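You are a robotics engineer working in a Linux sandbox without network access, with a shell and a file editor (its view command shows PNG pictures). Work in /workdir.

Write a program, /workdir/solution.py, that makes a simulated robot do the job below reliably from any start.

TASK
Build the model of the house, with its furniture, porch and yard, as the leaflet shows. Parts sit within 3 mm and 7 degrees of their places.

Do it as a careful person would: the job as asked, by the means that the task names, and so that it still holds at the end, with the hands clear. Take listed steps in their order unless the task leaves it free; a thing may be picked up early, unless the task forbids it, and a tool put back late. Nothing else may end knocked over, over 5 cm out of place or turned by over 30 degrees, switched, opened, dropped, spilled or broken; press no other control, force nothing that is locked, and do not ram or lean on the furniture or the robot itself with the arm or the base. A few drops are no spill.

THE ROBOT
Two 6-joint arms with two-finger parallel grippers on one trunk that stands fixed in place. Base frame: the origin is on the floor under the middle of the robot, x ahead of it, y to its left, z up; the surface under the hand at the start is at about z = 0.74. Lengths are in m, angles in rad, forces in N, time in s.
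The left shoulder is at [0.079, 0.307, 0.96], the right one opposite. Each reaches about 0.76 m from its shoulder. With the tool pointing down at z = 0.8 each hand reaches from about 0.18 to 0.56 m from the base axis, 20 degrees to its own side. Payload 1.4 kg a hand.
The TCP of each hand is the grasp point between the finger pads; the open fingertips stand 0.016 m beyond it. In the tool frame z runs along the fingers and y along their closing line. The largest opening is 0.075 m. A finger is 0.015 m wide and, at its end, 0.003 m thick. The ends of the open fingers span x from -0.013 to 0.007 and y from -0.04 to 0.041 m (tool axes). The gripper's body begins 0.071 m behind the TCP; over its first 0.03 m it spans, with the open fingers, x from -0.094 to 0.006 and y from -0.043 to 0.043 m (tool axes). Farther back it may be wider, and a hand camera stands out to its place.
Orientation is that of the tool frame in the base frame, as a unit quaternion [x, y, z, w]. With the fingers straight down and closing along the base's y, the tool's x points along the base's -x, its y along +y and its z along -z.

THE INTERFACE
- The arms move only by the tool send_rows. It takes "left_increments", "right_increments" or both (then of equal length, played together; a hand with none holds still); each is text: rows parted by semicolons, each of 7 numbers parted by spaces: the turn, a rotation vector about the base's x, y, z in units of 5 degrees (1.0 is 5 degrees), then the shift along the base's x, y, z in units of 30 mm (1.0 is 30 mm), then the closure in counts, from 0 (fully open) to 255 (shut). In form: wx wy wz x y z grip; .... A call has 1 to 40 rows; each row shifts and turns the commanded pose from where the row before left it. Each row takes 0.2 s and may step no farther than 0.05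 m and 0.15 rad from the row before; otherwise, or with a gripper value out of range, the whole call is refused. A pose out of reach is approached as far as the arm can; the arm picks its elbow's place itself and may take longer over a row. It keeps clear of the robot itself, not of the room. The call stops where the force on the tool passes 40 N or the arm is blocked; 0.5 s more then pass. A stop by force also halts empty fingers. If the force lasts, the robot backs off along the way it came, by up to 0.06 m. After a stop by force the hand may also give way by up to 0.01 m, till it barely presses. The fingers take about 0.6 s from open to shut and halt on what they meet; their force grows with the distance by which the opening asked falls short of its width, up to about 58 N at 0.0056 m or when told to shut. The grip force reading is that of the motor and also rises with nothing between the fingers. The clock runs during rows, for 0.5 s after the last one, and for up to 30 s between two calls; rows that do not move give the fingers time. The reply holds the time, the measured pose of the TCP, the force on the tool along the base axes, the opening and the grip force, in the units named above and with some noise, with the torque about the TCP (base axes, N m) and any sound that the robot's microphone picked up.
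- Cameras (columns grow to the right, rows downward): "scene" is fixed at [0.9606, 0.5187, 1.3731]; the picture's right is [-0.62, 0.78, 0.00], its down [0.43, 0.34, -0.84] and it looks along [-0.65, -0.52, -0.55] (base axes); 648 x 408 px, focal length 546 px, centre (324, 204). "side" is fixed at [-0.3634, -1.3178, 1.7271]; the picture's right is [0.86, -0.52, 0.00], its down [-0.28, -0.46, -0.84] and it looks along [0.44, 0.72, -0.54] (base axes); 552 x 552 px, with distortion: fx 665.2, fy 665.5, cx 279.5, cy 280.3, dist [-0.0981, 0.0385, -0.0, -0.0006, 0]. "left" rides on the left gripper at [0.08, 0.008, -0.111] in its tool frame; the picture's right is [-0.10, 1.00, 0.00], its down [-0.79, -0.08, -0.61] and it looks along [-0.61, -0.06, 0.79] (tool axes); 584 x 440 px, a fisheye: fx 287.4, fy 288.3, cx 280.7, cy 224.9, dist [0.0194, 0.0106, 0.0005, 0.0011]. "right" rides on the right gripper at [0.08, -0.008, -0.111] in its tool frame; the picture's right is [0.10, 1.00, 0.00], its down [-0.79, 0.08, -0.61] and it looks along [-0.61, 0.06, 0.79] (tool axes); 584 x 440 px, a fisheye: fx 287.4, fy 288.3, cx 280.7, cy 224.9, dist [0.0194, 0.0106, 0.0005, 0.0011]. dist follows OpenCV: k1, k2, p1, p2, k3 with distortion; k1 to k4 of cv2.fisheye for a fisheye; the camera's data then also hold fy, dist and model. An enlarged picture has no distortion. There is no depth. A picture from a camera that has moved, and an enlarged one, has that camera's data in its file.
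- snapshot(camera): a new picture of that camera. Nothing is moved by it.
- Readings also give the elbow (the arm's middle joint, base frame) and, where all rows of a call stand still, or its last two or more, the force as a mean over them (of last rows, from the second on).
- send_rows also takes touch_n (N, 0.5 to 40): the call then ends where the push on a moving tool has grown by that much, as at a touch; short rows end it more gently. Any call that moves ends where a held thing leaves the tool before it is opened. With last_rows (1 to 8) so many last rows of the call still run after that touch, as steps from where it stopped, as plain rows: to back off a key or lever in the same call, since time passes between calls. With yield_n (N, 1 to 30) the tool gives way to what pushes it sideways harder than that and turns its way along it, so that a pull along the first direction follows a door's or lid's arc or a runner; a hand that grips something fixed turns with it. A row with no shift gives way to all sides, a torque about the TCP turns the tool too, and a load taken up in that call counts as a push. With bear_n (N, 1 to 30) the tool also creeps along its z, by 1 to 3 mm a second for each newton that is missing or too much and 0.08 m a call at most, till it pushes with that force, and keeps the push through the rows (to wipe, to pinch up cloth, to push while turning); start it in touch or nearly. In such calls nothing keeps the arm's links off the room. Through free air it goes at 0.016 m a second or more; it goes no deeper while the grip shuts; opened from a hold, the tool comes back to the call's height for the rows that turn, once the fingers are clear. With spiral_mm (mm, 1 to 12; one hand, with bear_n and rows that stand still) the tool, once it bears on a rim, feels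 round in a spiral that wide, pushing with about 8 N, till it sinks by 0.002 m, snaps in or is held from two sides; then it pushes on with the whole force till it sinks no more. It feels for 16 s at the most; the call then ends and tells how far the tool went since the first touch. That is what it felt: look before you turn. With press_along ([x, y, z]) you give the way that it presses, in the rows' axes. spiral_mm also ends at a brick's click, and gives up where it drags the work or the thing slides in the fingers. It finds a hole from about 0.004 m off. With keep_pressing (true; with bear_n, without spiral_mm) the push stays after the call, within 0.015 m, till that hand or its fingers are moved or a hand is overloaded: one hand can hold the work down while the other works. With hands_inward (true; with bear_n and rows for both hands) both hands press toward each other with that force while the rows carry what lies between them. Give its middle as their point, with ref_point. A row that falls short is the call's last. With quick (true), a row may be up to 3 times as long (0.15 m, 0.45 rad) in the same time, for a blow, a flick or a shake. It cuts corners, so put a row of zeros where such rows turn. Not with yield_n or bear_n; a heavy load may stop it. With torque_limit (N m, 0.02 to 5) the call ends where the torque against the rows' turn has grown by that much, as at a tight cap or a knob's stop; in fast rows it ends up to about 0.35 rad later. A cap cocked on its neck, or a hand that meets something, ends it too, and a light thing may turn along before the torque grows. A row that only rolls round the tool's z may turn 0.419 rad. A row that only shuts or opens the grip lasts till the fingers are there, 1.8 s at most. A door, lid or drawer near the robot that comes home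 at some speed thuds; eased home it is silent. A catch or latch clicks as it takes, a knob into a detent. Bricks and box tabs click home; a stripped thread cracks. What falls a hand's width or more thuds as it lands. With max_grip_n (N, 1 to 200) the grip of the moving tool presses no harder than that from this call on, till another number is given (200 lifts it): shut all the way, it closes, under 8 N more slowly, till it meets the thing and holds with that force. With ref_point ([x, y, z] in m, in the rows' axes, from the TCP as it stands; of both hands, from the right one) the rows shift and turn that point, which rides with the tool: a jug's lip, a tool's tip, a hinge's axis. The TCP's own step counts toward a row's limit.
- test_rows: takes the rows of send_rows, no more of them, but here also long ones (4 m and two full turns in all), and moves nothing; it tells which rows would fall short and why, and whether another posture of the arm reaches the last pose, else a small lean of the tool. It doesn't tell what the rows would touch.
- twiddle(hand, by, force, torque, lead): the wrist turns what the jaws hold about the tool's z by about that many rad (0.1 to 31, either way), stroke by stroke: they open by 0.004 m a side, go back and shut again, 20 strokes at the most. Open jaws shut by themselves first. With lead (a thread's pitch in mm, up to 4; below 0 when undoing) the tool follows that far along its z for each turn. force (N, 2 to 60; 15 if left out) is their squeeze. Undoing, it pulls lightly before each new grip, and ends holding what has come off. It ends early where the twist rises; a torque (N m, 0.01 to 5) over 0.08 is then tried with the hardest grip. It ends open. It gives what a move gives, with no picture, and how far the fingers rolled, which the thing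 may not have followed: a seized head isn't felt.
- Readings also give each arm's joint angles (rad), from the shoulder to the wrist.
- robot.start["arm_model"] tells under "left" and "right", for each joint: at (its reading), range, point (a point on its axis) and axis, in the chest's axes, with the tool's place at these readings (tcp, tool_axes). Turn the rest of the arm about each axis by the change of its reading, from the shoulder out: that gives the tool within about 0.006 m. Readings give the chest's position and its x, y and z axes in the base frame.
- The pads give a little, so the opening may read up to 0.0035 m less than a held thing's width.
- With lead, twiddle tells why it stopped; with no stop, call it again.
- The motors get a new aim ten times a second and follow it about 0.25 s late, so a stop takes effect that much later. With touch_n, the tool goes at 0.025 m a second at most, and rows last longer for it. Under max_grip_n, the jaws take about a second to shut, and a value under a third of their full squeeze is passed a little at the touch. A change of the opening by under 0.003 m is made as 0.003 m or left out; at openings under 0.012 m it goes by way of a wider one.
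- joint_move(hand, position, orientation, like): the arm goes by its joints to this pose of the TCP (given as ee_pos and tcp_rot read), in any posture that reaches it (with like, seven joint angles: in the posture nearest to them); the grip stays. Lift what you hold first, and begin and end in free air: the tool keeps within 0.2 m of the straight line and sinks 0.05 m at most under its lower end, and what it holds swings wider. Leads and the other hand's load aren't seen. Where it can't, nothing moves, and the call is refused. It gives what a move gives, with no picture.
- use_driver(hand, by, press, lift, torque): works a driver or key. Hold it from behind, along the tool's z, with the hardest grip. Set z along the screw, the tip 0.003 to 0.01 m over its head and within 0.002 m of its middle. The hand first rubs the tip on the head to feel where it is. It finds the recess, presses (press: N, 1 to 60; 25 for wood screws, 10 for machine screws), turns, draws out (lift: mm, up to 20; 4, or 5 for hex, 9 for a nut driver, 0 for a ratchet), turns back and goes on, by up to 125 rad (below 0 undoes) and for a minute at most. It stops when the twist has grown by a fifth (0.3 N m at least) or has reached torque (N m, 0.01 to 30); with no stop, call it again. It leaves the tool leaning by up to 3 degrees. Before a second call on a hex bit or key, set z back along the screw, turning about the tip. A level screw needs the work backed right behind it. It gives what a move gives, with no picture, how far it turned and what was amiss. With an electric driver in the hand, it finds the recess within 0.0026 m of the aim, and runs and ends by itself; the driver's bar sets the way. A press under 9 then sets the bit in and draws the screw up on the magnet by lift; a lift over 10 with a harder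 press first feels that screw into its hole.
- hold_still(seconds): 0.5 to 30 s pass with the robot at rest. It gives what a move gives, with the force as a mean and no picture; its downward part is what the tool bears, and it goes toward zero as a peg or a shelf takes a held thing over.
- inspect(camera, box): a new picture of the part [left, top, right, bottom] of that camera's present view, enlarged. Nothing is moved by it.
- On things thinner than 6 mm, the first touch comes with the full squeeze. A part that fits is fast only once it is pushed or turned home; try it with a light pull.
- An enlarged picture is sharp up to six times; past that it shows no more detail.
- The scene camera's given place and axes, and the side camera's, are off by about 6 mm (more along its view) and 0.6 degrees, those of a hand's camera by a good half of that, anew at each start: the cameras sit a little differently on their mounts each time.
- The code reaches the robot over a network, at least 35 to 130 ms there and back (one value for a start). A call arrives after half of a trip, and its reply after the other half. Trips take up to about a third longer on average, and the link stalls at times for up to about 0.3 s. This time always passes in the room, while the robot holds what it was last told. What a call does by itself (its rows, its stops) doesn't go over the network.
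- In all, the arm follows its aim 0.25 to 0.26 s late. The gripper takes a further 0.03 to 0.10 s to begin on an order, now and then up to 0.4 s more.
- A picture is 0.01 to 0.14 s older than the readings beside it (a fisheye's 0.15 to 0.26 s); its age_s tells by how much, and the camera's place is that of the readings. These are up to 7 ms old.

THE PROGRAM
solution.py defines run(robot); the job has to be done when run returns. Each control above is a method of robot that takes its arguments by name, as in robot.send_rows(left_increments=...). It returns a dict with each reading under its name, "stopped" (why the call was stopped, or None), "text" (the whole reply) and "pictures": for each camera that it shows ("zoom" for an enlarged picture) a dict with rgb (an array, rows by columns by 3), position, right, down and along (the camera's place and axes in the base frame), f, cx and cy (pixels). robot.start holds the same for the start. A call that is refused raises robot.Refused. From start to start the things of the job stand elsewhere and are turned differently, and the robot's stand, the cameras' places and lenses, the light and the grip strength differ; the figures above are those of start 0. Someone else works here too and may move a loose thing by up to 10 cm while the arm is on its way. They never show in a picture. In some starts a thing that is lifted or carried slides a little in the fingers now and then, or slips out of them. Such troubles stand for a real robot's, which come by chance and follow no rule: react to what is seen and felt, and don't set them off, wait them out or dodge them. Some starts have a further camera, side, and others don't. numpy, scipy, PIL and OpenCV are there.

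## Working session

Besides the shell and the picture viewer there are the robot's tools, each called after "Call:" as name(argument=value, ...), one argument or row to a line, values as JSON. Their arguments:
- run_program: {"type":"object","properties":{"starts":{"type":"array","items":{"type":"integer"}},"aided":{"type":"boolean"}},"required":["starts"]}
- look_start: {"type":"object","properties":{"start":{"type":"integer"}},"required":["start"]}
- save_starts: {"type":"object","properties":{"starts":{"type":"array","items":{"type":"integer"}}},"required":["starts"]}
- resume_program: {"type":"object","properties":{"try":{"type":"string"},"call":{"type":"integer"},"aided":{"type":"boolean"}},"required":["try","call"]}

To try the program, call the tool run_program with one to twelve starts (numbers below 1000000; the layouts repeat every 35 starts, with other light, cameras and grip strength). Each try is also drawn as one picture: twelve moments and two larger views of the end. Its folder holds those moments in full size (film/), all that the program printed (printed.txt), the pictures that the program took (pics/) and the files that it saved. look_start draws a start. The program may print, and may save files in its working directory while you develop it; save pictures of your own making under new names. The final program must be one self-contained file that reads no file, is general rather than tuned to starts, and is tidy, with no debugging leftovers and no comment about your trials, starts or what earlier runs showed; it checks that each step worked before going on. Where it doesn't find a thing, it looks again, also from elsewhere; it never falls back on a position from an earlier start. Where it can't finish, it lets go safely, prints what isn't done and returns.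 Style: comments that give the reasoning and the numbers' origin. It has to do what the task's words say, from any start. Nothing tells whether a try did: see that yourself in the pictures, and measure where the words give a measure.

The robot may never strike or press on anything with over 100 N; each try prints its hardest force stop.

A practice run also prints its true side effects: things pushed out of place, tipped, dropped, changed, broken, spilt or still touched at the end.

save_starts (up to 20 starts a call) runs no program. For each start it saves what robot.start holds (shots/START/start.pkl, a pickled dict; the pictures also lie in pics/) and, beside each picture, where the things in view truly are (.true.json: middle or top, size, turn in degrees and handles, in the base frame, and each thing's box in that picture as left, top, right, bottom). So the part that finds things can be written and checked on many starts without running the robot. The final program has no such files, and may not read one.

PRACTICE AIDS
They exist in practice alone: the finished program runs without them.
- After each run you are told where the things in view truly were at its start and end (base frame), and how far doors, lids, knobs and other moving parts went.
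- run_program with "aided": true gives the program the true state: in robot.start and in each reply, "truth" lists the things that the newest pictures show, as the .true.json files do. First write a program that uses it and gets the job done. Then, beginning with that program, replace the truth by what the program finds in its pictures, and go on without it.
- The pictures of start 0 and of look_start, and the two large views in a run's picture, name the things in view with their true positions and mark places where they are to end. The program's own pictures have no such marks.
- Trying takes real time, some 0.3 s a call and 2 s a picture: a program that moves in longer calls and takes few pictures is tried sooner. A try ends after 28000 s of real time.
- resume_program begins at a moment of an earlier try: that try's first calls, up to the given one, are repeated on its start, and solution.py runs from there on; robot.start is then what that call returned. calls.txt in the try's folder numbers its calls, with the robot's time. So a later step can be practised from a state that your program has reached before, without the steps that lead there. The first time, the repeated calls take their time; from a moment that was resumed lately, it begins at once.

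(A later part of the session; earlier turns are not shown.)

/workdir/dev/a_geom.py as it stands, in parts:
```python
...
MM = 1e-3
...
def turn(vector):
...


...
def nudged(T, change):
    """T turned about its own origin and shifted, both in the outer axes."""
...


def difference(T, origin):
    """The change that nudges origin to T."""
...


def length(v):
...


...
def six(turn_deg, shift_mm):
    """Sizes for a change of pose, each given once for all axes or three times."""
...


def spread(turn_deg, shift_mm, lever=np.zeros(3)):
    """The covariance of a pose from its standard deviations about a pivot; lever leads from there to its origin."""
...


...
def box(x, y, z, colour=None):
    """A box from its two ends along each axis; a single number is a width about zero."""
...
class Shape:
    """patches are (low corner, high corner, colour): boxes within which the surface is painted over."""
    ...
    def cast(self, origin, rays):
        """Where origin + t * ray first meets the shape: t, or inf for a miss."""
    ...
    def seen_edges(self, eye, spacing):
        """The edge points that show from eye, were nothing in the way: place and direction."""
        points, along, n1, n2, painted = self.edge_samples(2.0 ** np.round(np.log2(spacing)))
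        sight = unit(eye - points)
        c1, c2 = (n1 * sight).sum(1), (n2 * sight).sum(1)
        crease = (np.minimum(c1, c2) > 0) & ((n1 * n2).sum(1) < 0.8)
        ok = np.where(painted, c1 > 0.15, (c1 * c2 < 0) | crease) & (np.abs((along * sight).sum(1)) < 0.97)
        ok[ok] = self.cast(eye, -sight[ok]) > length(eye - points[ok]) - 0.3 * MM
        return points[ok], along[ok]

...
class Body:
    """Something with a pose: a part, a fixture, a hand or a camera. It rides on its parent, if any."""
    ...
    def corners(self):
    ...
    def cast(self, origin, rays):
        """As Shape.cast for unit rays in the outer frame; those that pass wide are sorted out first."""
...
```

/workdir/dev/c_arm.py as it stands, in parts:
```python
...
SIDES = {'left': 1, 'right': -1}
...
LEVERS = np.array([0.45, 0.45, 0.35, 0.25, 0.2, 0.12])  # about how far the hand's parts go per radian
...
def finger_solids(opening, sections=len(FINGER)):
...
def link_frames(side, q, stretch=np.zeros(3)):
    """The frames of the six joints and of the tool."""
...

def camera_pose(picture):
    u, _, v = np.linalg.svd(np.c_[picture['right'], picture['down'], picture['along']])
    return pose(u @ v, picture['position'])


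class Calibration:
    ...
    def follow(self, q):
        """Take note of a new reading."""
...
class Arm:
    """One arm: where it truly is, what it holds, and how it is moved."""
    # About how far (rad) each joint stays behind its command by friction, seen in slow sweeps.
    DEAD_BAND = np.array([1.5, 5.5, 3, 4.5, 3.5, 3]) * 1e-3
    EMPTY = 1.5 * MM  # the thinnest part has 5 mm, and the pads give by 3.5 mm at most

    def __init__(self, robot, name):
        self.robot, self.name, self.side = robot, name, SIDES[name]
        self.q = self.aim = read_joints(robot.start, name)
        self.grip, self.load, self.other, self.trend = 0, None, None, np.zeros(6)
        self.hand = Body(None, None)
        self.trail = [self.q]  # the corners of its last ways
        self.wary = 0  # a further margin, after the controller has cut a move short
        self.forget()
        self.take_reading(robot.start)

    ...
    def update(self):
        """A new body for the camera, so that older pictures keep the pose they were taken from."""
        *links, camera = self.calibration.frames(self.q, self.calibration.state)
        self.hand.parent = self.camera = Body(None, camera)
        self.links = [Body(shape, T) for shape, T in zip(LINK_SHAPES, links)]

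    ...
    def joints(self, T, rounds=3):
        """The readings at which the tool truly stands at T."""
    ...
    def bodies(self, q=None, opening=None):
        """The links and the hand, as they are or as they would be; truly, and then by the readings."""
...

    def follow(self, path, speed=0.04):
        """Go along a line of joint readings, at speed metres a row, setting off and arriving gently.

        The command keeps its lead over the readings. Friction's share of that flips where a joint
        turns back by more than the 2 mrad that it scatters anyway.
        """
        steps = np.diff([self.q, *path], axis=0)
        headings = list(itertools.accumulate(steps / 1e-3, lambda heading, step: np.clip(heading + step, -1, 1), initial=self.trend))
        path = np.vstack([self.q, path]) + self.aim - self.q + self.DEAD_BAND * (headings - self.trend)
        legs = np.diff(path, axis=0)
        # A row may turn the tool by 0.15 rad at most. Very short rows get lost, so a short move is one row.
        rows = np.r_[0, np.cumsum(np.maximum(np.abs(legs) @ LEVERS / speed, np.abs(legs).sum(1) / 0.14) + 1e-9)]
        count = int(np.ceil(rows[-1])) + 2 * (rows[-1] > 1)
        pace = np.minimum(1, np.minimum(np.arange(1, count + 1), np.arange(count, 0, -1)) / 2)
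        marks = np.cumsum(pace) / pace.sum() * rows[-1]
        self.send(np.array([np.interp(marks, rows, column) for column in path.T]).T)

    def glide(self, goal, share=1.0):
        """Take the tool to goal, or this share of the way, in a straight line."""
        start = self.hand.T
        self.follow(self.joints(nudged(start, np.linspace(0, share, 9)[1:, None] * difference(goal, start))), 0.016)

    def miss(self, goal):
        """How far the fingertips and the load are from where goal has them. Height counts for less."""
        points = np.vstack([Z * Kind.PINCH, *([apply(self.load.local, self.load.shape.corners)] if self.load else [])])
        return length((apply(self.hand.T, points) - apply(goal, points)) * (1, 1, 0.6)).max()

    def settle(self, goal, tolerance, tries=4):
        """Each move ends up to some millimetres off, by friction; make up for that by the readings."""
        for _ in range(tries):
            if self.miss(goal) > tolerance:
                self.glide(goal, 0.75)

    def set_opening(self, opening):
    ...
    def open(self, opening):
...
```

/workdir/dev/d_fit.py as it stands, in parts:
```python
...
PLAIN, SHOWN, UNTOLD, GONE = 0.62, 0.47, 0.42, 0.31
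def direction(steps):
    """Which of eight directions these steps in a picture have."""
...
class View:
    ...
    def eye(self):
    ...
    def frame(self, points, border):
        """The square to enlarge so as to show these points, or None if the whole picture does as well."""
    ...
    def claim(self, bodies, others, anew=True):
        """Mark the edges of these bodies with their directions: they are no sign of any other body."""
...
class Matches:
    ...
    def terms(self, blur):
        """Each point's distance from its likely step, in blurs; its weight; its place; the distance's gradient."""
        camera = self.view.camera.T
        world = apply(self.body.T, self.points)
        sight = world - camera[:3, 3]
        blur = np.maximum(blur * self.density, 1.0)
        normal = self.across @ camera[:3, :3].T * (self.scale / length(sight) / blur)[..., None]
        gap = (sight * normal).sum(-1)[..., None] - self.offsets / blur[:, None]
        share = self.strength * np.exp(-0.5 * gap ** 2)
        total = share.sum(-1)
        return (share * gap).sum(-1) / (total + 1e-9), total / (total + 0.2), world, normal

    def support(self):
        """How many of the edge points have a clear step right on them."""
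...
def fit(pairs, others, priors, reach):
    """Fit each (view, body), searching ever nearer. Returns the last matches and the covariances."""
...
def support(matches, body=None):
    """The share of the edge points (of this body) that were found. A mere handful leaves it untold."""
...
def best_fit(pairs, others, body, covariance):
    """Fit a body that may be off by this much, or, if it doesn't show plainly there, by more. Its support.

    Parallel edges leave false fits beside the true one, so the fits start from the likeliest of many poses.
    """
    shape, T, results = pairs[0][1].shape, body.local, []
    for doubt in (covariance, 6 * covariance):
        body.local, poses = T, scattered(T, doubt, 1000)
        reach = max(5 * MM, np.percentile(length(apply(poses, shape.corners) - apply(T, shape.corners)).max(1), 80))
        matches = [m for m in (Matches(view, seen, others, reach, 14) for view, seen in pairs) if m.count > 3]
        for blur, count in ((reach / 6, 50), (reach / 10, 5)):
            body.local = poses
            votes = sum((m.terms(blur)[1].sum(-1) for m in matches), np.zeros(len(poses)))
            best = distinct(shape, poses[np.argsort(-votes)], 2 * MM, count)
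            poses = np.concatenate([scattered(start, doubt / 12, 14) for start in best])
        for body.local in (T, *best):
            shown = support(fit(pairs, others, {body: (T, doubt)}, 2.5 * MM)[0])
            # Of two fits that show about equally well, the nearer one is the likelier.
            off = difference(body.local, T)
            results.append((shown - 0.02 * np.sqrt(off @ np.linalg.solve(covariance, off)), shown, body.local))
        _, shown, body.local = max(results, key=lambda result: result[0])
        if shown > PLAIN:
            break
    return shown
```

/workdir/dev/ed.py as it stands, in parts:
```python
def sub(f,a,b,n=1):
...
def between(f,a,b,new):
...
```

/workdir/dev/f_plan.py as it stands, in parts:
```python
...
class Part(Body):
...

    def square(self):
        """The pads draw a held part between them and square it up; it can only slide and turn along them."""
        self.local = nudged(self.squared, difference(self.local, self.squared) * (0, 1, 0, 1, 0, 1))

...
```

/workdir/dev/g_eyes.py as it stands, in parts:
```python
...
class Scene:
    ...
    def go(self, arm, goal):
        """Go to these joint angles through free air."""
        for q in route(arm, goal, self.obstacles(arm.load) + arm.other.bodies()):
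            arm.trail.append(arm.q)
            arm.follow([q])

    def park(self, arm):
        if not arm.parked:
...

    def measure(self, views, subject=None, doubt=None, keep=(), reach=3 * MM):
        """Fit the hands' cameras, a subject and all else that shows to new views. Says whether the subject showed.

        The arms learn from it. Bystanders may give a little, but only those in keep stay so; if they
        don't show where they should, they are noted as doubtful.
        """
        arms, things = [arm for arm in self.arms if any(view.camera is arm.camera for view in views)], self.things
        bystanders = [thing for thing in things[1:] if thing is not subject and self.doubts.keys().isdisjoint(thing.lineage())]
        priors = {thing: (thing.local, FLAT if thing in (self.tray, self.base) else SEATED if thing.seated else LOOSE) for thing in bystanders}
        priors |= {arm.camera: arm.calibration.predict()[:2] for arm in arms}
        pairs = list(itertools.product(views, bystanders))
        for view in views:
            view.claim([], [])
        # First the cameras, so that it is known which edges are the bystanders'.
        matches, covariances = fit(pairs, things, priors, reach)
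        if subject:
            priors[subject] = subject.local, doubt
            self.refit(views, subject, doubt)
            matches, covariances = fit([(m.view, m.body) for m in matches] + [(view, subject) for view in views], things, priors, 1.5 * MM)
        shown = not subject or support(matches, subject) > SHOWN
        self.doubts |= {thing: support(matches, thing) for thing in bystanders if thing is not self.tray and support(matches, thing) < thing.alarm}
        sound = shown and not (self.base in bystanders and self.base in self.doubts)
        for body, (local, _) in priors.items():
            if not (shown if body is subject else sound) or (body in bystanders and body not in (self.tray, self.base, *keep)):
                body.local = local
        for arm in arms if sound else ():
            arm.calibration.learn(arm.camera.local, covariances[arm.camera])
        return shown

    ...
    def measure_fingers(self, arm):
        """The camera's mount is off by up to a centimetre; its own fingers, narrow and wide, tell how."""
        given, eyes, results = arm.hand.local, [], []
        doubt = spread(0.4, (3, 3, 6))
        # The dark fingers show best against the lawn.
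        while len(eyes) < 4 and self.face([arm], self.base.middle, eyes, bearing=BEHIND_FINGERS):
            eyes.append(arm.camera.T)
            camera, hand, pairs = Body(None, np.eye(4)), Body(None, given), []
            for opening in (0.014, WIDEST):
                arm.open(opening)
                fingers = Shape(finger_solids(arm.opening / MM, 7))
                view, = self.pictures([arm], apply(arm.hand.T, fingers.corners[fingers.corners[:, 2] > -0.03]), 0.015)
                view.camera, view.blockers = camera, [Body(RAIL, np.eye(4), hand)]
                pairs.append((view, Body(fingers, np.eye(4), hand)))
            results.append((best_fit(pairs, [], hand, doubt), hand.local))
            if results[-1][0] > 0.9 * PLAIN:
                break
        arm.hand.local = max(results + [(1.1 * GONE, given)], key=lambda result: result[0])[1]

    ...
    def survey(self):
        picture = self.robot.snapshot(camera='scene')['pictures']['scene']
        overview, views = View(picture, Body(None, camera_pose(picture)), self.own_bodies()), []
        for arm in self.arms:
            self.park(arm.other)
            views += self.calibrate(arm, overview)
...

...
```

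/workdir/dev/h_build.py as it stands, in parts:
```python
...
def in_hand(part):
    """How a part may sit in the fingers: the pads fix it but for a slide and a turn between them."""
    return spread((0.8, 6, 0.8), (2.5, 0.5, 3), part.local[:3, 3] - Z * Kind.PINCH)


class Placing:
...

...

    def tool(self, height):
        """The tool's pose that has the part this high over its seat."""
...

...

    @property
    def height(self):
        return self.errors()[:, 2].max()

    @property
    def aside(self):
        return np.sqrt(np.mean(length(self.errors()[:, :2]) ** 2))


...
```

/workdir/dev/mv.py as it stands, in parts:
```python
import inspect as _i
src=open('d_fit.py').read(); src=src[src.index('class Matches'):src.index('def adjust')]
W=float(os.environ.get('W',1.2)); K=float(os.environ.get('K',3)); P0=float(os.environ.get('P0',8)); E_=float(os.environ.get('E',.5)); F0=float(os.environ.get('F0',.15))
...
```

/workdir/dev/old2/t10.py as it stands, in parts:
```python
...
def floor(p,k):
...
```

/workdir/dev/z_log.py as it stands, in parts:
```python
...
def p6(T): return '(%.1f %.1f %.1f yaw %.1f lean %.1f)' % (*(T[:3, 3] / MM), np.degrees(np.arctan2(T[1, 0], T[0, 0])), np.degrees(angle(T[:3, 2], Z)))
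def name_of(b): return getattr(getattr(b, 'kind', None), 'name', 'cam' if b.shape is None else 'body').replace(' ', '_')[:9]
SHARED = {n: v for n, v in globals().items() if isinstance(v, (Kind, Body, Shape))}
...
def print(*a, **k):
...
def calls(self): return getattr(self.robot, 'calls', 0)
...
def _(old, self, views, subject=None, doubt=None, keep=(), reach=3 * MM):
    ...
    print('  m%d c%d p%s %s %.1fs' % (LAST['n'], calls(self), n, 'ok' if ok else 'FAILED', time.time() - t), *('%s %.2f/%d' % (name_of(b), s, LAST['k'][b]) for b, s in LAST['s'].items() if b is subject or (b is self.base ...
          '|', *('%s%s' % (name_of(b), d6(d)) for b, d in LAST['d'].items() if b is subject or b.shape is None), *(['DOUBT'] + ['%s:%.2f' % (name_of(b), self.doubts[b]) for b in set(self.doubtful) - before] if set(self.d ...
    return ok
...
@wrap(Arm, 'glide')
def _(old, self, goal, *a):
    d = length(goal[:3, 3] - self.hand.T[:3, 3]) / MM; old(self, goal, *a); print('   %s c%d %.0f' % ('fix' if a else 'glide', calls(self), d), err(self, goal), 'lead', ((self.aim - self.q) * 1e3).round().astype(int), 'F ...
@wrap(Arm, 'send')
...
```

```bash
cd /workdir/dev && ls ../runs/024* && cat n.py lg pl ed.py && cat > a1.py <<'E'
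exec(open('n.py').read())
import glob
for f in sorted(glob.glob('/workdir/runs/024*/**/rec/moves.pkl',recursive=True)):
    moves,sends=pickle.load(open(f,'rb'))
    ref={}; out=[]; lastq={}
    for name,aims,q,trend,load,c in sends:
        s=SIDES[name]; lead=aims[-1]-q
        far=name not in lastq or np.abs(q-lastq[name])@LEVERS>0.09; lastq[name]=q
        if far: ref[name]=lead; continue
        T=link_frames(s,np.array([q,q+lead-ref[name]]))[-1]
        d=difference(T[1],T[0])/six(1,1); out.append((c,load,*d))
    out=np.array(out); r=length(out[:,5:])
    print(f,len(out),np.percentile(r,[50,90,99,100]).round(1),'turn',np.percentile(length(out[:,2:5]),[50,90,99,100]).round(1),'z',np.percentile(out[:,7],[1,10,50,90,99]).round(1))
    print('   over 10:',[(int(c),round(x)) for c,x in zip(out[:,0],r) if x>10][:60])
E
python3 a1.py
```

```text
../runs/024_start0:
calls.txt
film
film.png
log.txt
pics
printed.txt
rec
solution.py

../runs/024_start5:
calls.txt
film
film.png
log.txt
pics
printed.txt
rec
solution.py

../runs/024_start6:
calls.txt
film
film.png
log.txt
pics
printed.txt
rec
solution.py

../runs/024_start9:
calls.txt
film
film.png
log.txt
pics
printed.txt
rec
solution.py
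import os
for f in ['a_geom','b_parts','c_arm','d_fit','e_find','f_plan','g_eyes','h_build','z_log','ntools']:
    if os.path.exists('/workdir/dev/'+f+'.py'): exec(compile(open('/workdir/dev/'+f+'.py').read(),f+'.py','exec'))
#!/bin/sh
# lg run from to : log between calls
python3 - "$@" <<'E'
import sys,re,glob
f=glob.glob('/workdir/runs/%s*/log.txt'%sys.argv[1])[0]; a,b=int(sys.argv[2]),int(sys.argv[3]); c=0
for l in open(f):
    m=re.search(r'\bc(\d+)\b',l)
    if m: c=int(m.group(1))
    if a<=c<=b and not l.startswith('Step') and (len(sys.argv)<5 or re.search(sys.argv[4],l)): print(re.sub(r'\[ ','[',re.sub(r'(?<=\S) +',' ',l.rstrip())).replace('. ',' ').replace('.]',']').replace('-0 ','0 ')[:200])
E
#!/usr/bin/env python3
# pl run : one line per take / put
import sys,re,glob
def sq(l): return re.sub(r'\[ ','[',re.sub(r'(?<=\S) +',' ',l.strip())).replace('. ',' ').replace('.]',']').replace('-0 ','0 ')
f=glob.glob('/workdir/runs/%s*/log.txt'%sys.argv[1])[0]; a,b=(int(sys.argv[2]),int(sys.argv[3])) if len(sys.argv)>2 else (0,99999); line=''; c=0; rel=[]
def flush():
    global line,rel
    if line and a<=c0<=b: print(line,*rel[-3:])
    line='';rel=[]
c0=0
for l in open(f):
    l=sq(l); m=re.search(r'\bc(\d+)\b',l)
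    if m: c=int(m[1])
    if l.startswith(('TAKE','PUT')): flush(); c0=c; w=l.split(); line=' '.join([w[0][0]+w[1][1:],w[2][0],w[3]]+(['SPOT'] if 'SPOT' in l else [])+['L'+re.findall(r'lean (\d+)',l)[-1]])
    elif l.startswith('shut'): line+=' '+l
    elif l.startswith('rel'): rel.append(l[4:])
    elif l.startswith('TROUBLE'): flush(); a<=c<=b and print('  !',l[8:])
    elif l.startswith('confirm'): flush(); c0=c; line='  '+' '.join(l.split()[:2])
    elif l.startswith('near') and line.startswith('  confirm'): line+=' '+re.search(r'\d\.\d\d',l)[0]+' '+l[l.index('['):l.index(']')+1]
    elif l.startswith(('there','NOT THERE')): line+=' '+l
    elif l.startswith('result'): line+=' m'+l.split('misfit')[1]
    elif l.startswith(('INSPECT','RESEAT')): flush(); c0=c; line=l
    elif l.startswith('STEP'): flush()
flush()
def sub(f,a,b,n=1):
    s=open(f).read(); assert s.count(a)>=1,(f,a); assert n==0 or s.count(a)==1,(f,a,s.count(a)); open(f,'w').write(s.replace(a,b))
def between(f,a,b,new):
    s=open(f).read(); i=s.index(a); j=s.index(b,i+1) if b else len(s); open(f,'w').write(s[:i]+new+s[j:])
/workdir/runs/024_start0/rec/moves.pkl 681 [ 3.7  8.7 71.7 76.9] turn [ 0.6  1.6 17.1 18.1] z [-62.7  -7.1   0.4   5.3   8.7]
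   over 10: [(899, 11), (902, 10), (946, 10), (947, 12), (948, 14), (949, 14), (950, 15), (951, 23), (952, 26), (955, 28), (956, 31), (957, 32), (958, 32), (959, 35), (960, 41), (961, 45), (964, 44), (965, 47), (966, 50), (967, 51), (968, 51), (969, 58), (970, 61), (973, 62), (974, 65), (975, 66), (976, 67), (977, 68), (978, 71), (979, 72), (982, 72), (983, 72), (984, 77), (985, 74), (988, 73), (989, 71), (990, 69), (991, 68), (992, 70), (995, 71), (996, 75), (997, 74), (1000, 65), (1007, 48), (1024, 10), (1025, 13), (1026, 15), (1027, 18), (1028, 21), (1029, 24), (1030, 27), (1059, 11), (1060, 13), (1061, 15), (1062, 16), (1063, 19), (1064, 22), (1065, 25), (1066, 26), (1520, 10)]
/workdir/runs/024_start5/rec/moves.pkl 456 [ 3.5 10.6 40.  53.4] turn [ 0.7  1.7  9.2 11.9] z [-36.4  -7.1   0.5   7.2  11.2]
   over 10: [(185, 11), (198, 10), (201, 12), (220, 11), (253, 12), (271, 10), (313, 13), (491, 11), (698, 10), (730, 12), (770, 11), (858, 11), (880, 11), (953, 10), (954, 12), (955, 16), (956, 18), (957, 21), (958, 24), (974, 17), (975, 12), (978, 26), (979, 21), (982, 26), (983, 35), (984, 31), (987, 31), (988, 45), (989, 40), (992, 40), (993, 53), (994, 48), (997, 41), (998, 35), (999, 28), (1000, 22), (1001, 17), (1002, 26), (1009, 11), (1010, 15), (1011, 18), (1012, 21), (1013, 24), (1015, 22), (1029, 15), (1047, 12), (1048, 14), (1049, 17), (1050, 21), (1051, 23)]
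/workdir/runs/024_start6/rec/moves.pkl 347 [ 3.3  6.3  8.2 10.5] turn [0.6 1.  1.5 1.7] z [-6.5 -3.5  0.9  5.5  7.9]
   over 10: [(643, 10), (767, 11)]
/workdir/runs/024_start9/rec/moves.pkl 415 [ 3.4  6.8 10.1 12.4] turn [0.6 1.  1.6 1.6] z [-6.  -3.2  1.   6.3  9.8]
   over 10: [(350, 12), (468, 12), (590, 11), (770, 10), (929, 12)]
```

```bash
cd /workdir/dev && ./lg 024_start5 925 1012 | cut -c1-170 | head -90
```

```text
  m187 c925 p[300, 301] ok 1.0s lawn_base 0.71/113 roof 0.56/584 | cam[0 0.1 0 0.1 0.2 0.1] cam[0.1 -0.1 0 -0.4 -0.1 0.5] roof[0 -0.1 0.1 0.3 -0.1 -2 ]
     rel [0.2 0.1 0.1 -1.4 0.6 -1.8]
  result misfit 2.2 0.2
STEP c925 t1355
 TAKE c925 right chimney_p (281.0 -460.8 756.7 yaw 174.9 lean 88.4) width 14.8 lean 11 [0 0 11]
   travel right 4 5.0s [0.4 0.7 0 -1.2 0.1 -2.4]
  m188 c930 p[302] ok 0.2s chimney_p 0.60/69 | cam[-0.1 -0.2 0.2 1 0.8 1.6] chimney_p[-0.3 -0.2 -1 0.5 0.9 0.4]
   glide c931 37 [0.1 0 -0.2 -1 -0.1 1.3] lead [1 4 0 -1 3 3] F [-2 1 4]
   fix c932 3 [-0.4 0.3 0 -1.1 -1.2 3.1] lead [1 12 0 -15 -5 1] F [1 3 8]
   fix c933 3 [-0.4 0.2 -0.3 -1.4 -0.9 2.8] lead [-1 21 3 -24 -18 -1] F [-2 3 11]
   fix c934 3 [-0.4 0.2 0 -1.2 -0.9 2.4] lead [-2 28 3 -33 -25 -4] F [-1 4 15]
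   fix c935 3 [-0.6 0.3 0 -1.2 -1.1 2.4] lead [-6 34 4 -41 -35 -5] F [-4 5 19]
   shut 14.7 32.8 [0 0.4 0.1 -2 0.3 -1.1]
   glide c937 18 [1.1 -1.1 0.4 4.9 1.4 -8.5] lead [4 -14 -9 20 -9 6] F [0 1 -2]
STEP c937 t1373
 PUT c937 right chimney_p seat (412.0 -107.7 975.9 yaw 90.4 lean 0.3) lean 79
   travel right 3 8.0s [-0.1 0.1 0.2 0.7 2.1 -0.7]
   travel left 1 1.3s [-0.1 0 0 -1.2 0.6 -0.4]
  m189 c943 p[303, 304] ok 0.4s chimney_p 0.68/276 | cam[0.1 0 0.2 -0.2 1.1 0.5] cam[-0.2 0 0 0.2 -0.4 0.1] chimney_p[0.2 1.1 -1.4 3.1 -0.7 -1.8]
     rel [1.1 1.3 0.2 -0.4 0.7 19.5]
   glide c944 9 [0 -0.1 0 -0.1 0.2 -1 ] lead [-1 -5 1 4 0 4] F [0 0 1]
  m190 c946 p[305, 306] ok 0.6s chimney_p 0.67/240 | cam[0 0 0 -0.1 0.2 0.3] cam[-0.3 0.1 0 -0.4 -0.8 -0.2] chimney_p[-0.7 -0.1 -1.7 -0.8 -0.7 0.7]
     rel [-0.2 0.2 0.8 -0.4 -0.5 10 ]
   glide c947 9 [0.5 -0.2 0.1 0.4 0 2.1] lead [2 1 0 3 6 2] F [0 -1 2]
  m191 c949 p[307, 308] ok 0.3s chimney_p 0.67/142 | cam[0 0 0.1 0.2 0.7 0 ] cam[0.2 0.1 -0.1 -1 -0.6 -0.8] chimney_p[-0.2 0.9 -1.6 -0.7 -0.5 0.9]
     rel [1.1 -0.4 -0.4 -0.6 -0.4 2.4]
   fix c950 2 [0.4 -0.5 -0.3 1.6 0.6 2.6] lead [2 -2 5 10 -1 -3] F [4 2 0]
   fix c951 3 [0.1 -0.1 0 0.4 0.4 1.8] lead [3 -9 7 15 -6 -4] F [1 1 0]
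   fix c952 2 [0.5 -0.5 0 0.6 0.5 2.5] lead [4 2 6 19 -6 -4] F [2 2 2]
   fix c953 3 [0.3 -0.3 0 0.9 1 2.9] lead [3 3 10 27 -6 -4] F [0 -1 0]
   fix c954 3 [0.4 -0.4 0 0.8 0.8 2.9] lead [3 3 13 29 -7 -4] F [0 -1 3]
   fix c955 3 [0.5 -0.5 0 0.7 0.6 3 ] lead [3 5 15 39 -7 -5] F [1 0 3]
   fix c956 3 [0.4 -0.7 -0.1 1.1 0.5 3.4] lead [2 4 15 55 -13 0] F [-1 -1 1]
   fix c957 4 [0.6 -0.7 -0.1 0.8 1.1 3.4] lead [0 3 16 67 -15 5] F [0 -1 3]
   fix c958 4 [0.6 -0.7 -0.1 0.9 1 3.5] lead [-1 4 17 79 -17 5] F [0 0 4]
   glide c959 20 [-2.9 3.2 0.9 -5.6 -2.6 -19.2] lead [-1 -12 -5 25 -1 2] F [1 1 -1]
TROUBLE c959 step 20 the chimney pot does not go down
STEP c959 t1409
 PUT c959 right chimney_p seat (411.9 -107.9 975.8 yaw 90.4 lean 0.2) lean 82
   travel right 1 1.2s [-0.7 0.4 -0.1 -1.6 -0.6 -1.3]
   travel left 1 0.7s [0 -0.1 0.3 -0.2 1.6 0.3]
  m192 c963 p[309, 310] ok 0.4s chimney_p 0.68/275 | cam[0 0 0 -0.1 0 0.5] cam[0.1 -0.1 0 0.8 0.6 0.5] chimney_p[0 -0.6 -1.6 0.9 -0.7 -1.1]
     rel [-0.8 0.6 0.3 -0.3 1.5 21 ]
   glide c964 11 [0.1 -0.1 0.1 -0.2 -0.3 -0.3] lead [-1 0 -3 9 -3 7] F [0 0 1]
  m193 c966 p[311, 312] ok 0.4s chimney_p 0.67/240 | cam[0 0 0 0.1 0.1 0.2] cam[-0.3 0.1 0.1 -0.1 -0.1 -0.2] chimney_p[-0.3 -0.3 -1.6 -0.5 -0.6 0.6]
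     rel [-1.1 -0.2 0.2 0.6 -1.1 10.2]
   fix c967 1 [0.1 -0.2 -0.1 0.8 0.4 -0.6] lead [-3 -14 -6 18 -6 5] F [0 1 0]
   glide c968 9 [1.4 -1.2 -0.2 2.3 1.9 8.8] lead [-3 1 11 23 -12 2] F [0 1 3]
   glide c969 3 [0 0.2 0.4 -0.9 0.5 -0.5] lead [-3 -5 1 29 -3 -3] F [0 0 0]
  m194 c971 p[313, 314] ok 0.4s chimney_p 0.64/256 | cam[0 0 0 0.2 -0.4 0 ] cam[-0.3 0 0.2 -0.3 0 0.1] chimney_p[-0.5 -0.1 -1.5 -0.6 -0.6 0.8]
     rel [0.2 0 0.8 1.2 -0.7 10.6]
   fix c972 1 [0.3 0.2 0.2 1.1 0.1 0.1] lead [2 5 8 15 8 -4] F [-1 -1 1]
   fix c973 1 [0.3 0 -0.2 0.4 -0.5 0 ] lead [2 4 9 17 5 -12] F [0 0 2]
   glide c974 10 [1 -1.5 -0.8 2.6 -0.1 8.9] lead [1 7 17 38 -10 -6] F [1 0 2]
   glide c975 3 [0.1 -0.1 0.1 -1 -0.4 -0.6] lead [-1 1 4 53 -15 -1] F [0 0 1]
  m195 c977 p[315, 316] ok 0.5s chimney_p 0.62/267 | cam[0 0 0 0.2 -0.4 0 ] cam[-0.4 0 0.1 -0.4 0 0.2] chimney_p[0 -0.3 -1.4 -0.3 -0.5 0.5]
     rel [-0.2 0.2 -0.4 0.3 -0.1 10.6]
   glide c978 10 [1.2 -1.6 -0.4 2.3 1.4 9.2] lead [-2 14 17 69 -26 4] F [-1 0 5]
   glide c979 3 [0.4 0 0.2 -0.3 1 -0.4] lead [-3 5 8 81 -22 -1] F [0 2 2]
  m196 c981 p[317, 318] ok 0.5s chimney_p 0.62/266 | cam[0 0 0 0.1 -0.2 -0.1] cam[-0.1 0 0 -0.2 0 0.2] chimney_p[-0.4 -0.1 -1.3 -0.5 -0.5 0.7]
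     rel [0.6 -0.2 0.3 0.8 -1 11 ]
   fix c982 1 [0.2 0.4 0.3 0.9 0.3 0 ] lead [1 15 19 63 -8 -9] F [1 0 4]
   glide c983 10 [1.4 -1.3 -0.3 2.7 0.6 9.5] lead [5 23 28 76 -10 -10] F [0 0 5]
   glide c984 3 [0.2 -0.4 0.1 0.5 0.7 -0.1] lead [3 9 15 106 -14 -6] F [1 0 4]
  m197 c986 p[319, 320] ok 0.6s chimney_p 0.61/263 | cam[0 0 0 0.1 -0.2 -0.1] cam[-0.1 -0.1 0 0 0.1 0.4] chimney_p[-0.3 0 -1.4 0.2 -0.5 -0.2]
     rel [-0.3 0 0 0.7 -0.9 10.8]
   fix c987 1 [-0.2 0.2 0 0.4 0.5 0.3] lead [3 9 23 92 -14 -2] F [2 1 3]
   glide c988 10 [1.3 -1.4 -0.4 2 0.7 9.1] lead [3 27 35 103 -22 -1] F [0 0 7]
   glide c989 2 [0 -0.1 0 0.1 0.6 -0.7] lead [1 13 26 122 -24 1] F [0 0 4]
  m198 c991 p[321, 322] ok 0.5s chimney_p 0.63/259 | cam[0 0 0 0.1 0 0.1] cam[0 -0.1 0 0.3 0.1 0.6] chimney_p[-0.4 -0.2 -1.4 0 -0.5 0 ]
     rel [-0.2 -0.1 0.1 0.5 -1.1 10.7]
   fix c992 1 [0.1 0 0.1 0.3 0.4 0.1] lead [2 14 27 118 -15 -2] F [1 0 5]
   glide c993 10 [1.3 -1.6 -0.4 2.5 0.5 8.8] lead [3 29 38 139 -23 -3] F [0 0 8]
   glide c994 3 [0.2 0.2 -0.1 0.1 0.5 -1.3] lead [2 16 34 144 -30 -4] F [1 0 6]
  m199 c996 p[323, 324] ok 0.4s chimney_p 0.66/252 | cam[0 0 0 0 0.1 0 ] cam[-0.1 -0.1 0 0.1 -0.2 0.7] chimney_p[-0.3 -4 -0.7 -0.3 -0.3 1.1]
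     rel [-3.5 -0.8 -0.2 0.5 -1.5 10.3]
   fix c997 1 [-0.9 0.3 0.4 -3.2 -0.8 -7.8] lead [-1 15 25 127 -26 -2] F [1 0 5]
   fix c998 8 [-1.3 1.1 0.4 -2.8 -1.4 -7.6] lead [-2 13 22 107 -21 0] F [0 0 3]
   fix c999 8 [-1.1 1 0.3 -2.7 -2 -7.4] lead [-2 11 14 90 -12 3] F [0 0 3]
   fix c1000 8 [-1.1 1.2 0.2 -2.4 -1.8 -7 ] lead [-2 8 11 72 -9 2] F [0 0 2]
   fix c1001 7 [-1 1.3 0 -2.2 -1.8 -6.6] lead [-3 5 11 51 -10 -3] F [-1 0 3]
   glide c1002 4 [0.1 -0.4 -0.4 1.5 -0.7 2.3] lead [0 14 22 56 -17 -4] F [-1 0 5]
  m200 c1004 p[325, 326] ok 0.6s chimney_p 0.55/179 | cam[0 0 0.1 -0.1 0.7 0.3] cam[-0.3 0 -0.2 0 -1 0.1] chimney_p[-0.2 4.1 -0.6 0.3 -0.2 -1.4]
     rel [3.6 -0.3 -0.4 -1.2 0.1 3.3]
   fix c1005 4 [0.6 -0.5 -0.4 2.2 -0.1 3.2] lead [3 14 28 61 -21 -4] F [0 0 5]
   fix c1006 4 [0.3 -0.7 0 0.7 0.3 3 ] lead [2 12 25 88 -30 3] F [0 -1 6]
   fix c1007 3 [0.6 -0.7 0 0.7 0.5 3.1] lead [3 17 20 102 -29 8] F [0 -1 5]
   fix c1008 3 [0.6 -0.3 -0.1 0.9 1.1 3.3] lead [3 19 25 97 -31 3] F [0 -1 5]
   fix c1009 4 [0.7 -0.6 -0.1 0.4 0.8 3.1] lead [0 20 30 102 -34 -2] F [0 -3 5]
   fix c1010 3 [0.6 -0.6 0 0.5 0.9 3.3] lead [0 22 30 121 -33 -1] F [-1 -1 6]
```

```bash
cd /workdir/dev && sed -n 110,268p f_plan.py
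```

```text
    held = seat.kind.turns @ grasps[:, None]
    low = seat.above(short) @ held
    ways = np.stack([low, seat.above(seat.gates[0] + OVERHEAD) @ held, backed(low, STANDOFF / 2)], 2)
    return rate(arm, ways, widths[:, None] + LEAVE_GAP, obstacles, spare)


def route(arm, goal, obstacles):
    """Joint angles to go through to goal, keeping a margin from all things, except near the two ends."""
    ends = np.array([arm.q, goal])
    load = arm.cargo
    opening = arm.opening if arm.load else max(arm.opening, WIDEST * (1 - arm.grip / 255))
    room = arm.clearances(ends, opening, obstacles, load)

    def free(q):
        need = (room - MM + slope * length((q[:, None] - ends) * LEVERS)[..., None]).min(1).clip(None, margin)
        return (arm.clearances(q, opening, obstacles, load) >= need).all(1)

    tools = arm.tool(ends)
    exits = [way for d in (0.03, 0.06, 0.1) for way in (shifted(tools, Z * d), backed(tools, d))]
    for slope, count, margin in ((0.25, 0, MARGIN), (0.25, 150, MARGIN), (0.1, 400, MARGIN), (0.05, 400, MARGIN / 2), (0, 400, MARGIN / 3)):
        between = ends[0] + RANDOM.uniform(-0.2, 1.2, (count, 1)).clip(0, 1) * (ends[1] - ends[0])
        between += RANDOM.normal(size=(count, 6)) * RANDOM.uniform(0, 0.35, (count, 1))
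        nodes = arm.joints(np.concatenate([*exits, shifted(arm.tool(between), RANDOM.uniform(0, 0.18, (count, 1)) * Z)]), 1)
        nodes = np.vstack([arm.trail[-8 if count else -1:], nodes[slack(nodes) > 0]])
        nodes = np.vstack([ends, nodes[free(nodes)][:70]])
        span = length((nodes[:, None] - nodes) * LEVERS)
        cost, sound = span + 0.04, set()
        # Legs are checked only as the shortest way comes to need them.
        for _ in range(150):
            distance, before = dijkstra(cost, indices=0, return_predecessors=True)
            if np.isinf(distance[1]):
                break
            path = [1]
            while path[0]:
                path.insert(0, before[path[0]])
            for a, b in itertools.pairwise(path):
                if (a, b) not in sound and not free(np.linspace(nodes[a], nodes[b], int(span[a, b] / 0.01) + 3)).all():
                    cost[a, b] = cost[b, a] = np.inf
                    break
                sound.add((a, b))
            else:
                return nodes[path[1:]]
    raise NoWay(f'the {arm.name} arm has no free way')


def viewpoints(arm, target, distances, obstacles, bearing=CLEAR_VIEW):
    """The joint angles from which the hand's camera has target at this angle from the tool's axis."""
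    azimuth, pitch, roll, distance = (v.ravel() for v in np.meshgrid(
        np.arange(0, 360, 20) * DEG, np.arange(10, 81, 14) * DEG, np.array([0, -35, 35, -70, 70]) * DEG, distances))
    sight = about(2, azimuth) @ about(1, -pitch) @ about(2, roll)
    R = sight @ about(1, bearing) @ DOWN
    q = arm.joints(pose(R, target + sight[:, :, 2] * distance[:, None] - R @ inv(arm.hand.local)[:3, 3]), 2)
    q = q[slack(q) > 0.1]
    return q[arm.clearance(q, WIDEST, obstacles, arm.cargo) > MARGIN] if len(q) else q


def telling(eye, body, others, blind):
    """How many of a body's edge points show from eye, and how well they tell its place along blind."""
    points, along = body.shape.seen_edges(apply(inv(body.T), eye), body.shape.radius / 16)
    sight = apply(body.T, points) - eye
    across = unit(np.cross(sight, along @ body.T[:3, :3].T))[cast(others, eye, unit(sight)) > length(sight) - 0.3 * MM]
    return (0.08 + (across @ blind) ** 2).sum()


def meetings(giver, taker, given, taken, widths, part, obstacles):
    """The giver's joint angles at which both hands can have the part by these grasps, or None."""
    places = np.array(list(itertools.product((0.27, 0.33, 0.39), (-0.12, -0.04, 0.04, 0.12), (0.88, 0.93, 0.98, 1.03))))
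    poses = pose(Rotation.random(6000, RANDOM).as_matrix(), RANDOM.choice(places, 6000)) @ pose(p=-part.shape.middle)
    poses = poses[(slack(joints_for(giver.side, poses @ given)) > 0.1) & (slack(joints_for(taker.side, poses @ taken)) > 0.1)]
    if not len(poses):
        return None
    cost = poses[:, 2, 3] * 10  # the lower, the shorter a fall
    for arm, grasp, width in zip((giver, taker), (given, taken), widths):
        cost = cost + rate(arm, np.stack([poses @ grasp, backed(poses @ grasp)], 1), width + TAKE_GAP, obstacles, 0.15)
    for k in np.argsort(cost)[:min(12, np.isfinite(cost).sum())]:
        q = giver.joints(poses[k] @ given)
        taking = taker.joints(np.array([poses[k] @ taken, backed(poses[k] @ taken)]))
        if (gaps(apply(poses[k], part.shape.skin(8 * MM)), 0, obstacles).min() > 15 * MM
                and taker.clearance(taking, widths[1] + TAKE_GAP, giver.bodies(q, widths[0] + LEAVE_GAP)).min() > 2 * MM):
            return q
    return None


def next_move(arms, part, seat, spots, obstacles, spare):
    """The first move of the cheapest way to get a part into its seat.

    ('take', arm, grasp, width), ('put', arm, seat, turn) or ('pass', giver, q, taker, grasp, width).
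    If no one grasp will do, the part is set down at one of the spots, or changes hands, or both.
    """
    kind, holder = part.kind, next((arm for arm in arms if arm.load is part), None)
    grasps, widths, costs = kind.grasps
    for grasp in part.shunned:
        costs = costs + 1.5 * np.exp(-length(difference(kind.turns @ grasps[:, None], grasp) / six(20, 6)).min(1) ** 2)
    if holder:
        own = inv(part.local)[None], np.array([holder.opening + MM])
        starts = {holder: (np.zeros(1), *own)}
    else:
        taking = {arm: take_costs(arm, kind, part.T, grasps, widths, obstacles, spare) + costs[:, None] for arm in arms}
        starts = {arm: (cost.min(1), grasps, widths) for arm, cost in taking.items()}
    allowance = (min(spare, 0), kind.drop) if holder else (0.05, 0)
    options = []

    def offer(cost, arm, i, move):
        if np.isfinite(cost):
            grasp = None if holder else kind.turns[taking[arm][i].argmin()] @ grasps[i]
            options.append((cost, move if holder else ('take', arm, grasp, widths[i])))

    def offer_puts(place, then):
        for arm, (cost, held, held_widths) in starts.items():
            some = np.flatnonzero(np.isfinite(cost))
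            if len(some):
                total = put_costs(arm, place, held[some], held_widths[some], obstacles, *allowance) + cost[some, None] + then
                i, k = np.unravel_index(total.argmin(), total.shape)
                offer(total.min(), arm, some[i], ('put', arm, place, kind.turns[k]))

    def best():
        return min(options, key=lambda option: option[0], default=(np.inf, None))

    offer_puts(seat, 0)
    if spots and best()[0] > REGRASP + 3:
        finish = {arm: put_costs(arm, seat, grasps, widths, obstacles).min(1) + costs for arm in arms}
        useful = []
        for spot in spots():
            then = min((take_costs(arm, kind, spot.T, grasps[ok], widths[ok], obstacles).min(1) + cost[ok]).min(initial=np.inf)
                       for arm, cost in finish.items() for ok in [np.isfinite(cost)])
            if np.isfinite(then) and (holder or length(spot.middle - part.middle) > 5 * MM):
                useful.append((spot, then + REGRASP))
                offer_puts(*useful[-1])
            if len(options) > 8:
                break
        if best()[0] > 2 * REGRASP + 5:
            for giver, (cost, held, held_widths) in starts.items():
                taker = next(arm for arm in arms if arm is not giver)
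                onward = np.min([finish[taker]] + [put_costs(taker, spot, grasps, widths, obstacles).min(1) + then + costs
                                                   for spot, then in useful[:4]], 0)
                for total, i, grasp, width in passes(kind, cost, held, held_widths, onward)[:25]:
                    q = meetings(giver, taker, held[i], grasp, (held_widths[i], width), part, obstacles)
                    if q is not None:
                        offer(total + REGRASP, giver, i, ('pass', giver, q, taker, grasp, width))
                        break
    if not options:
        raise NoWay(f'no grasp brings the {kind.name} to its place')
    return best()[1]


def passes(kind, cost, held, held_widths, onward):
    """Pairs of grasps that leave room for both hands, cheapest first: cost, giver's number, grasp, width."""
    grasps, widths, _ = kind.grasps
    turns = kind.turns[::max(1, len(kind.turns) // 4)]
    takers = np.flatnonzero(np.isfinite(onward))
    takers = takers[np.argsort(onward[takers] + RANDOM.random(len(takers)))[:70]]
    pairs = []
    for i in np.argsort(cost + RANDOM.random(len(cost)))[:min(20, np.isfinite(cost).sum())] if len(takers) else ():
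        giver = [Body(hand_shape(round((held_widths[i] + LEAVE_GAP) / MM)), held[i])]
        tools = turns[:, None] @ grasps[takers]
        room = gaps(apply(tools, hand_points(np.minimum(widths[takers] + TAKE_GAP, WIDEST))), HAND_RADII, giver).min(2)
        pairs += [(cost[i] + onward[takers[j]] + 2 * (1 - min(room[k, j] / (10 * MM), 1)), i, tools[k, j], widths[takers[j]])
                  for k, j in zip(*np.nonzero(room > 3 * MM))]
    return sorted(pairs, key=lambda pair: pair[0])
```

```bash
cd /workdir/dev && mkdir -p old7 && cp a_geom.py b_parts.py c_arm.py d_fit.py e_find.py f_plan.py g_eyes.py h_build.py z_log.py old7/ && grep -n "seen_edges\|edges_of\|Body(None" *_*.py | grep -v "^z_\|^old" && cat > p1.py <<'E'
from ed import *
# --- foreshortened edges
sub('a_geom.py','''        """The edge points that show from eye, were nothing in the way: place and direction."""''','''        """The edge points that show from eye, were nothing in the way: place and direction; a foreshortened edge has fewer."""''')
sub('a_geom.py','''        ok = np.where(painted, c1 > 0.15, (c1 * c2 < 0) | crease) & (np.abs((along * sight).sum(1)) < 0.97)
        ok[ok] = self.cast(eye, -sight[ok]) > length(eye - points[ok]) - 0.3 * MM
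        return points[ok], along[ok]''','''        shortening = length(np.cross(along, sight))
        ok = np.where(painted, c1 > 0.15, (c1 * c2 < 0) | crease) & (shortening > 0.25)
        ok &= np.diff(np.floor(np.cumsum(shortening)), prepend=0) > 0
        ok[ok] = self.cast(eye, -sight[ok]) > length(eye - points[ok]) - 0.3 * MM
        return points[ok], along[ok] / shortening[ok, None]''')
# --- arm
sub('c_arm.py','''def camera_pose(picture):''','''# What a hand's camera mostly looks at, in its own frame.
FIELD = Shape([box(160, 160, (180, 300))])


def camera_pose(picture):''')
sub('c_arm.py','self.camera = Body(None, camera)','self.camera = Body(FIELD, camera)')
sub('c_arm.py','''    EMPTY = 1.5 * MM  # the thinnest part has 5 mm, and the pads give by 3.5 mm at most
''','''    EMPTY = 1.5 * MM  # the thinnest part has 5 mm, and the pads give by 3.5 mm at most
    STRAIN = 15 * MM  # in free air, friction changes the tool's lag by up to 13 mm; more means that it presses
''')
sub('c_arm.py','''        self.hand = Body(None, None)
''','''        self.hand = Body(None, None)
        self.free_lag = self.lag  # as it was after the last way through free air
''')
sub('c_arm.py','''    @property
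    def cargo(self):''','''    @property
    def lag(self):
        """How far the joints are behind their command, less friction's share: by weight, or by what is in the way."""
        return self.aim - self.q - self.DEAD_BAND * self.trend

    @property
    def cargo(self):''')
between('c_arm.py','    def follow(self, path, speed=0.04):','        legs = np.diff(path','''    def follow(self, path, speed=0.04, lag=None):
        """Go along a line of joint readings, at speed metres a row, setting off and arriving gently.

        The command leads by the present lag, or by the one given, and by friction's share. That
        flips where a joint turns back by more than the 2 mrad that it scatters anyway.
        """
        steps = np.diff([self.q, *path], axis=0)
        headings = list(itertools.accumulate(steps / 1e-3, lambda heading, step: np.clip(heading + step, -1, 1), initial=self.trend))
        path = np.vstack([self.aim, path + (self.lag if lag is None else lag) + self.DEAD_BAND * headings[1:]])
''')
between('c_arm.py','    def glide(self, goal','    def miss(','''    def glide(self, goal, share=1.0, lag=None):
        """Take the tool to goal, or this share of the way, in a straight line. Says whether it went freely."""
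        start = self.hand.T
        self.follow(self.joints(nudged(start, np.linspace(0, share, 9)[1:, None] * difference(goal, start))), 0.016, lag)
        # Move after move against something would build up a hard push, so the command is taken back.
        pressing = self.miss(self.tool(self.q + self.lag - self.free_lag)) > self.STRAIN
        if pressing:
            self.follow([self.q], 0.016, self.free_lag)
        return not pressing

''')
sub('c_arm.py','''            if self.miss(goal) > tolerance:
                self.glide(goal, 0.75)
''','''            if self.miss(goal) < tolerance or not self.glide(goal, 0.75):
                break
''')
sub('g_eyes.py','''            arm.follow([q])
''','''            arm.follow([q])
        arm.free_lag = arm.lag
''')
# --- fits
sub('d_fit.py','''        sight = world - camera[:3, 3]
        blur = np.maximum(blur * self.density, 1.0)
        normal = self.across @ camera[:3, :3].T * (self.scale / length(sight) / blur)[..., None]''','''        sight = world - camera[..., None, :3, 3]
        blur = np.maximum(blur * self.density, 1.0)
        normal = self.across @ camera[..., :3, :3].swapaxes(-1, -2) * (self.scale / length(sight) / blur)[..., None]''')
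sub('d_fit.py','shape, T, results = pairs[0][1].shape, body.local, []','shape, T, results = body.shape, body.local, []')
sub('d_fit.py','''        for body.local in (T, *best):
            shown = support(fit(pairs, others, {body: (T, doubt)}, 2.5 * MM)[0])''','''        for body.local, reach in ((T, 1.2 * MM), *((start, 2.5 * MM) for start in (T, *best))):
            shown = support(fit(pairs, others, {body: (T, doubt)}, reach)[0])''')
sub('g_eyes.py','camera, hand, pairs = Body(None, np.eye(4)), Body(None, given), []','camera, hand, pairs = Body(FIELD, np.eye(4)), Body(Shape(finger_solids(14, 7)), given), []')
sub('g_eyes.py','Body(None, camera_pose(picture))','Body(FIELD, camera_pose(picture))')
sub('z_log.py',"'cam' if b.shape is None","'cam' if b.shape is FIELD or b.shape is None")
sub('z_log.py',"if b is subject or b.shape is None)","if b is subject or b.shape is FIELD or b.shape is None)")
sub('z_log.py',"""def _(old, self, goal, *a):
    d = length(goal[:3, 3] - self.hand.T[:3, 3]) / MM; old(self, goal, *a); print(""","""def _(old, self, goal, *a, **k):
    d = length(goal[:3, 3] - self.hand.T[:3, 3]) / MM; ok = old(self, goal, *a, **k); ok or print('   PRESSING c%d' % calls(self)); print(""")
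sub('z_log.py',"np.round(self.robot.last[self.name + '_ft_force']).astype(int))","np.round(self.robot.last[self.name + '_ft_force']).astype(int)); return ok")
sub('g_eyes.py','''    def measure(self, views, subject=None''','''    def locate(self, view, bodies, prior, reach):
        """Fit a camera to known bodies. If they show poorly, it may be off by more than its arm's filter knows."""
        camera, things, pairs = view.camera, self.things, [(view, body) for body in bodies]
        view.claim([], [])
        matches = fit(pairs, things, {camera: prior}, reach)[0]
        T, plain = camera.local, support(matches)
        if matches and plain < PLAIN:
            camera.local = prior[0]
            if best_fit([(view, m.body) for m in matches], things, camera, prior[1] + spread(0.2, 1.2)) < max(plain + 0.04, SHOWN):
                camera.local = T

    def measure(self, views, subject=None''')
sub('g_eyes.py','''        pairs = list(itertools.product(views, bystanders))
        for view in views:
            view.claim([], [])
        # First the cameras, so that it is known which edges are the bystanders'.
        matches, covariances = fit(pairs, things, priors, reach)
''','''        # First the cameras, so that it is known which edges are the bystanders'.
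        for view in views:
            self.locate(view, bystanders, priors[view.camera], reach)
        matches, covariances = fit(list(itertools.product(views, bystanders)), things, priors, 2.5 * MM)
''')
sub('h_build.py','spread((0.8, 6, 0.8), (2.5, 0.5, 3),','spread((0.4, 6, 0.4), (2.5, 0.35, 3),')
# --- play
sub('f_plan.py','''    def square(self):''','''    @property
    def play(self):
        """How it may stand in a seat, as a covariance: the narrower its foot, the more it can lean and turn."""
        x, y, _ = np.ptp(self.shape.corners[self.shape.corners[:, 2] <= 0], axis=0) / MM
        axes = np.kron(np.eye(2), self.local[:3, :3])
        return axes @ spread(np.minimum((30 / y, 30 / x, 80 / max(x, y)), 3.5), (0.8, 0.8, 0.4)) @ axes.T

    def square(self):''')
E
python3 p1.py && sed -n 1,214p e_find.py | grep -n "seen_edges" -A8
```

```text
a_geom.py:226:    def seen_edges(self, eye, spacing):
c_arm.py:204:        self.hand = Body(None, None)
c_arm.py:225:        self.hand.parent = self.camera = Body(None, camera)
d_fit.py:101:    def edges_of(self, body, others, spacing=6):
d_fit.py:106:        points, along = body.shape.seen_edges(eye, spacing)
d_fit.py:116:            points, steps = self.edges_of(body, others)
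d_fit.py:134:        self.points, along = view.edges_of(body, others, spacing)
e_find.py:31:    points, along = shape.seen_edges(eye, shape.radius / 16)
f_plan.py:168:    points, along = body.shape.seen_edges(apply(inv(body.T), eye), body.shape.radius / 16)
g_eyes.py:250:            camera, hand, pairs = Body(None, np.eye(4)), Body(None, given), []
g_eyes.py:306:        overview, views = View(picture, Body(None, camera_pose(picture)), self.own_bodies()), []
31:    points, along = shape.seen_edges(eye, shape.radius / 16)
32-    rays = unit(RANDOM.uniform(shape.low, shape.high, (400, 3)) - eye)
33-    reach = shape.cast(eye, rays)
34-    faces = eye + rays[np.isfinite(reach)] * reach[np.isfinite(reach), None]
35-    faces = [(*point, *tone(COLOURS[name])) for point, name in zip(faces, shape.colours(faces)) if name] or [(np.nan,) * 6]
36-    return np.c_[np.resize(RANDOM.permutation(np.c_[points, along]), (SAMPLES, 6)), np.resize(faces, (SAMPLES, 6))].astype(np.float32)
37-
38-
39-def edge_maps(view):
```

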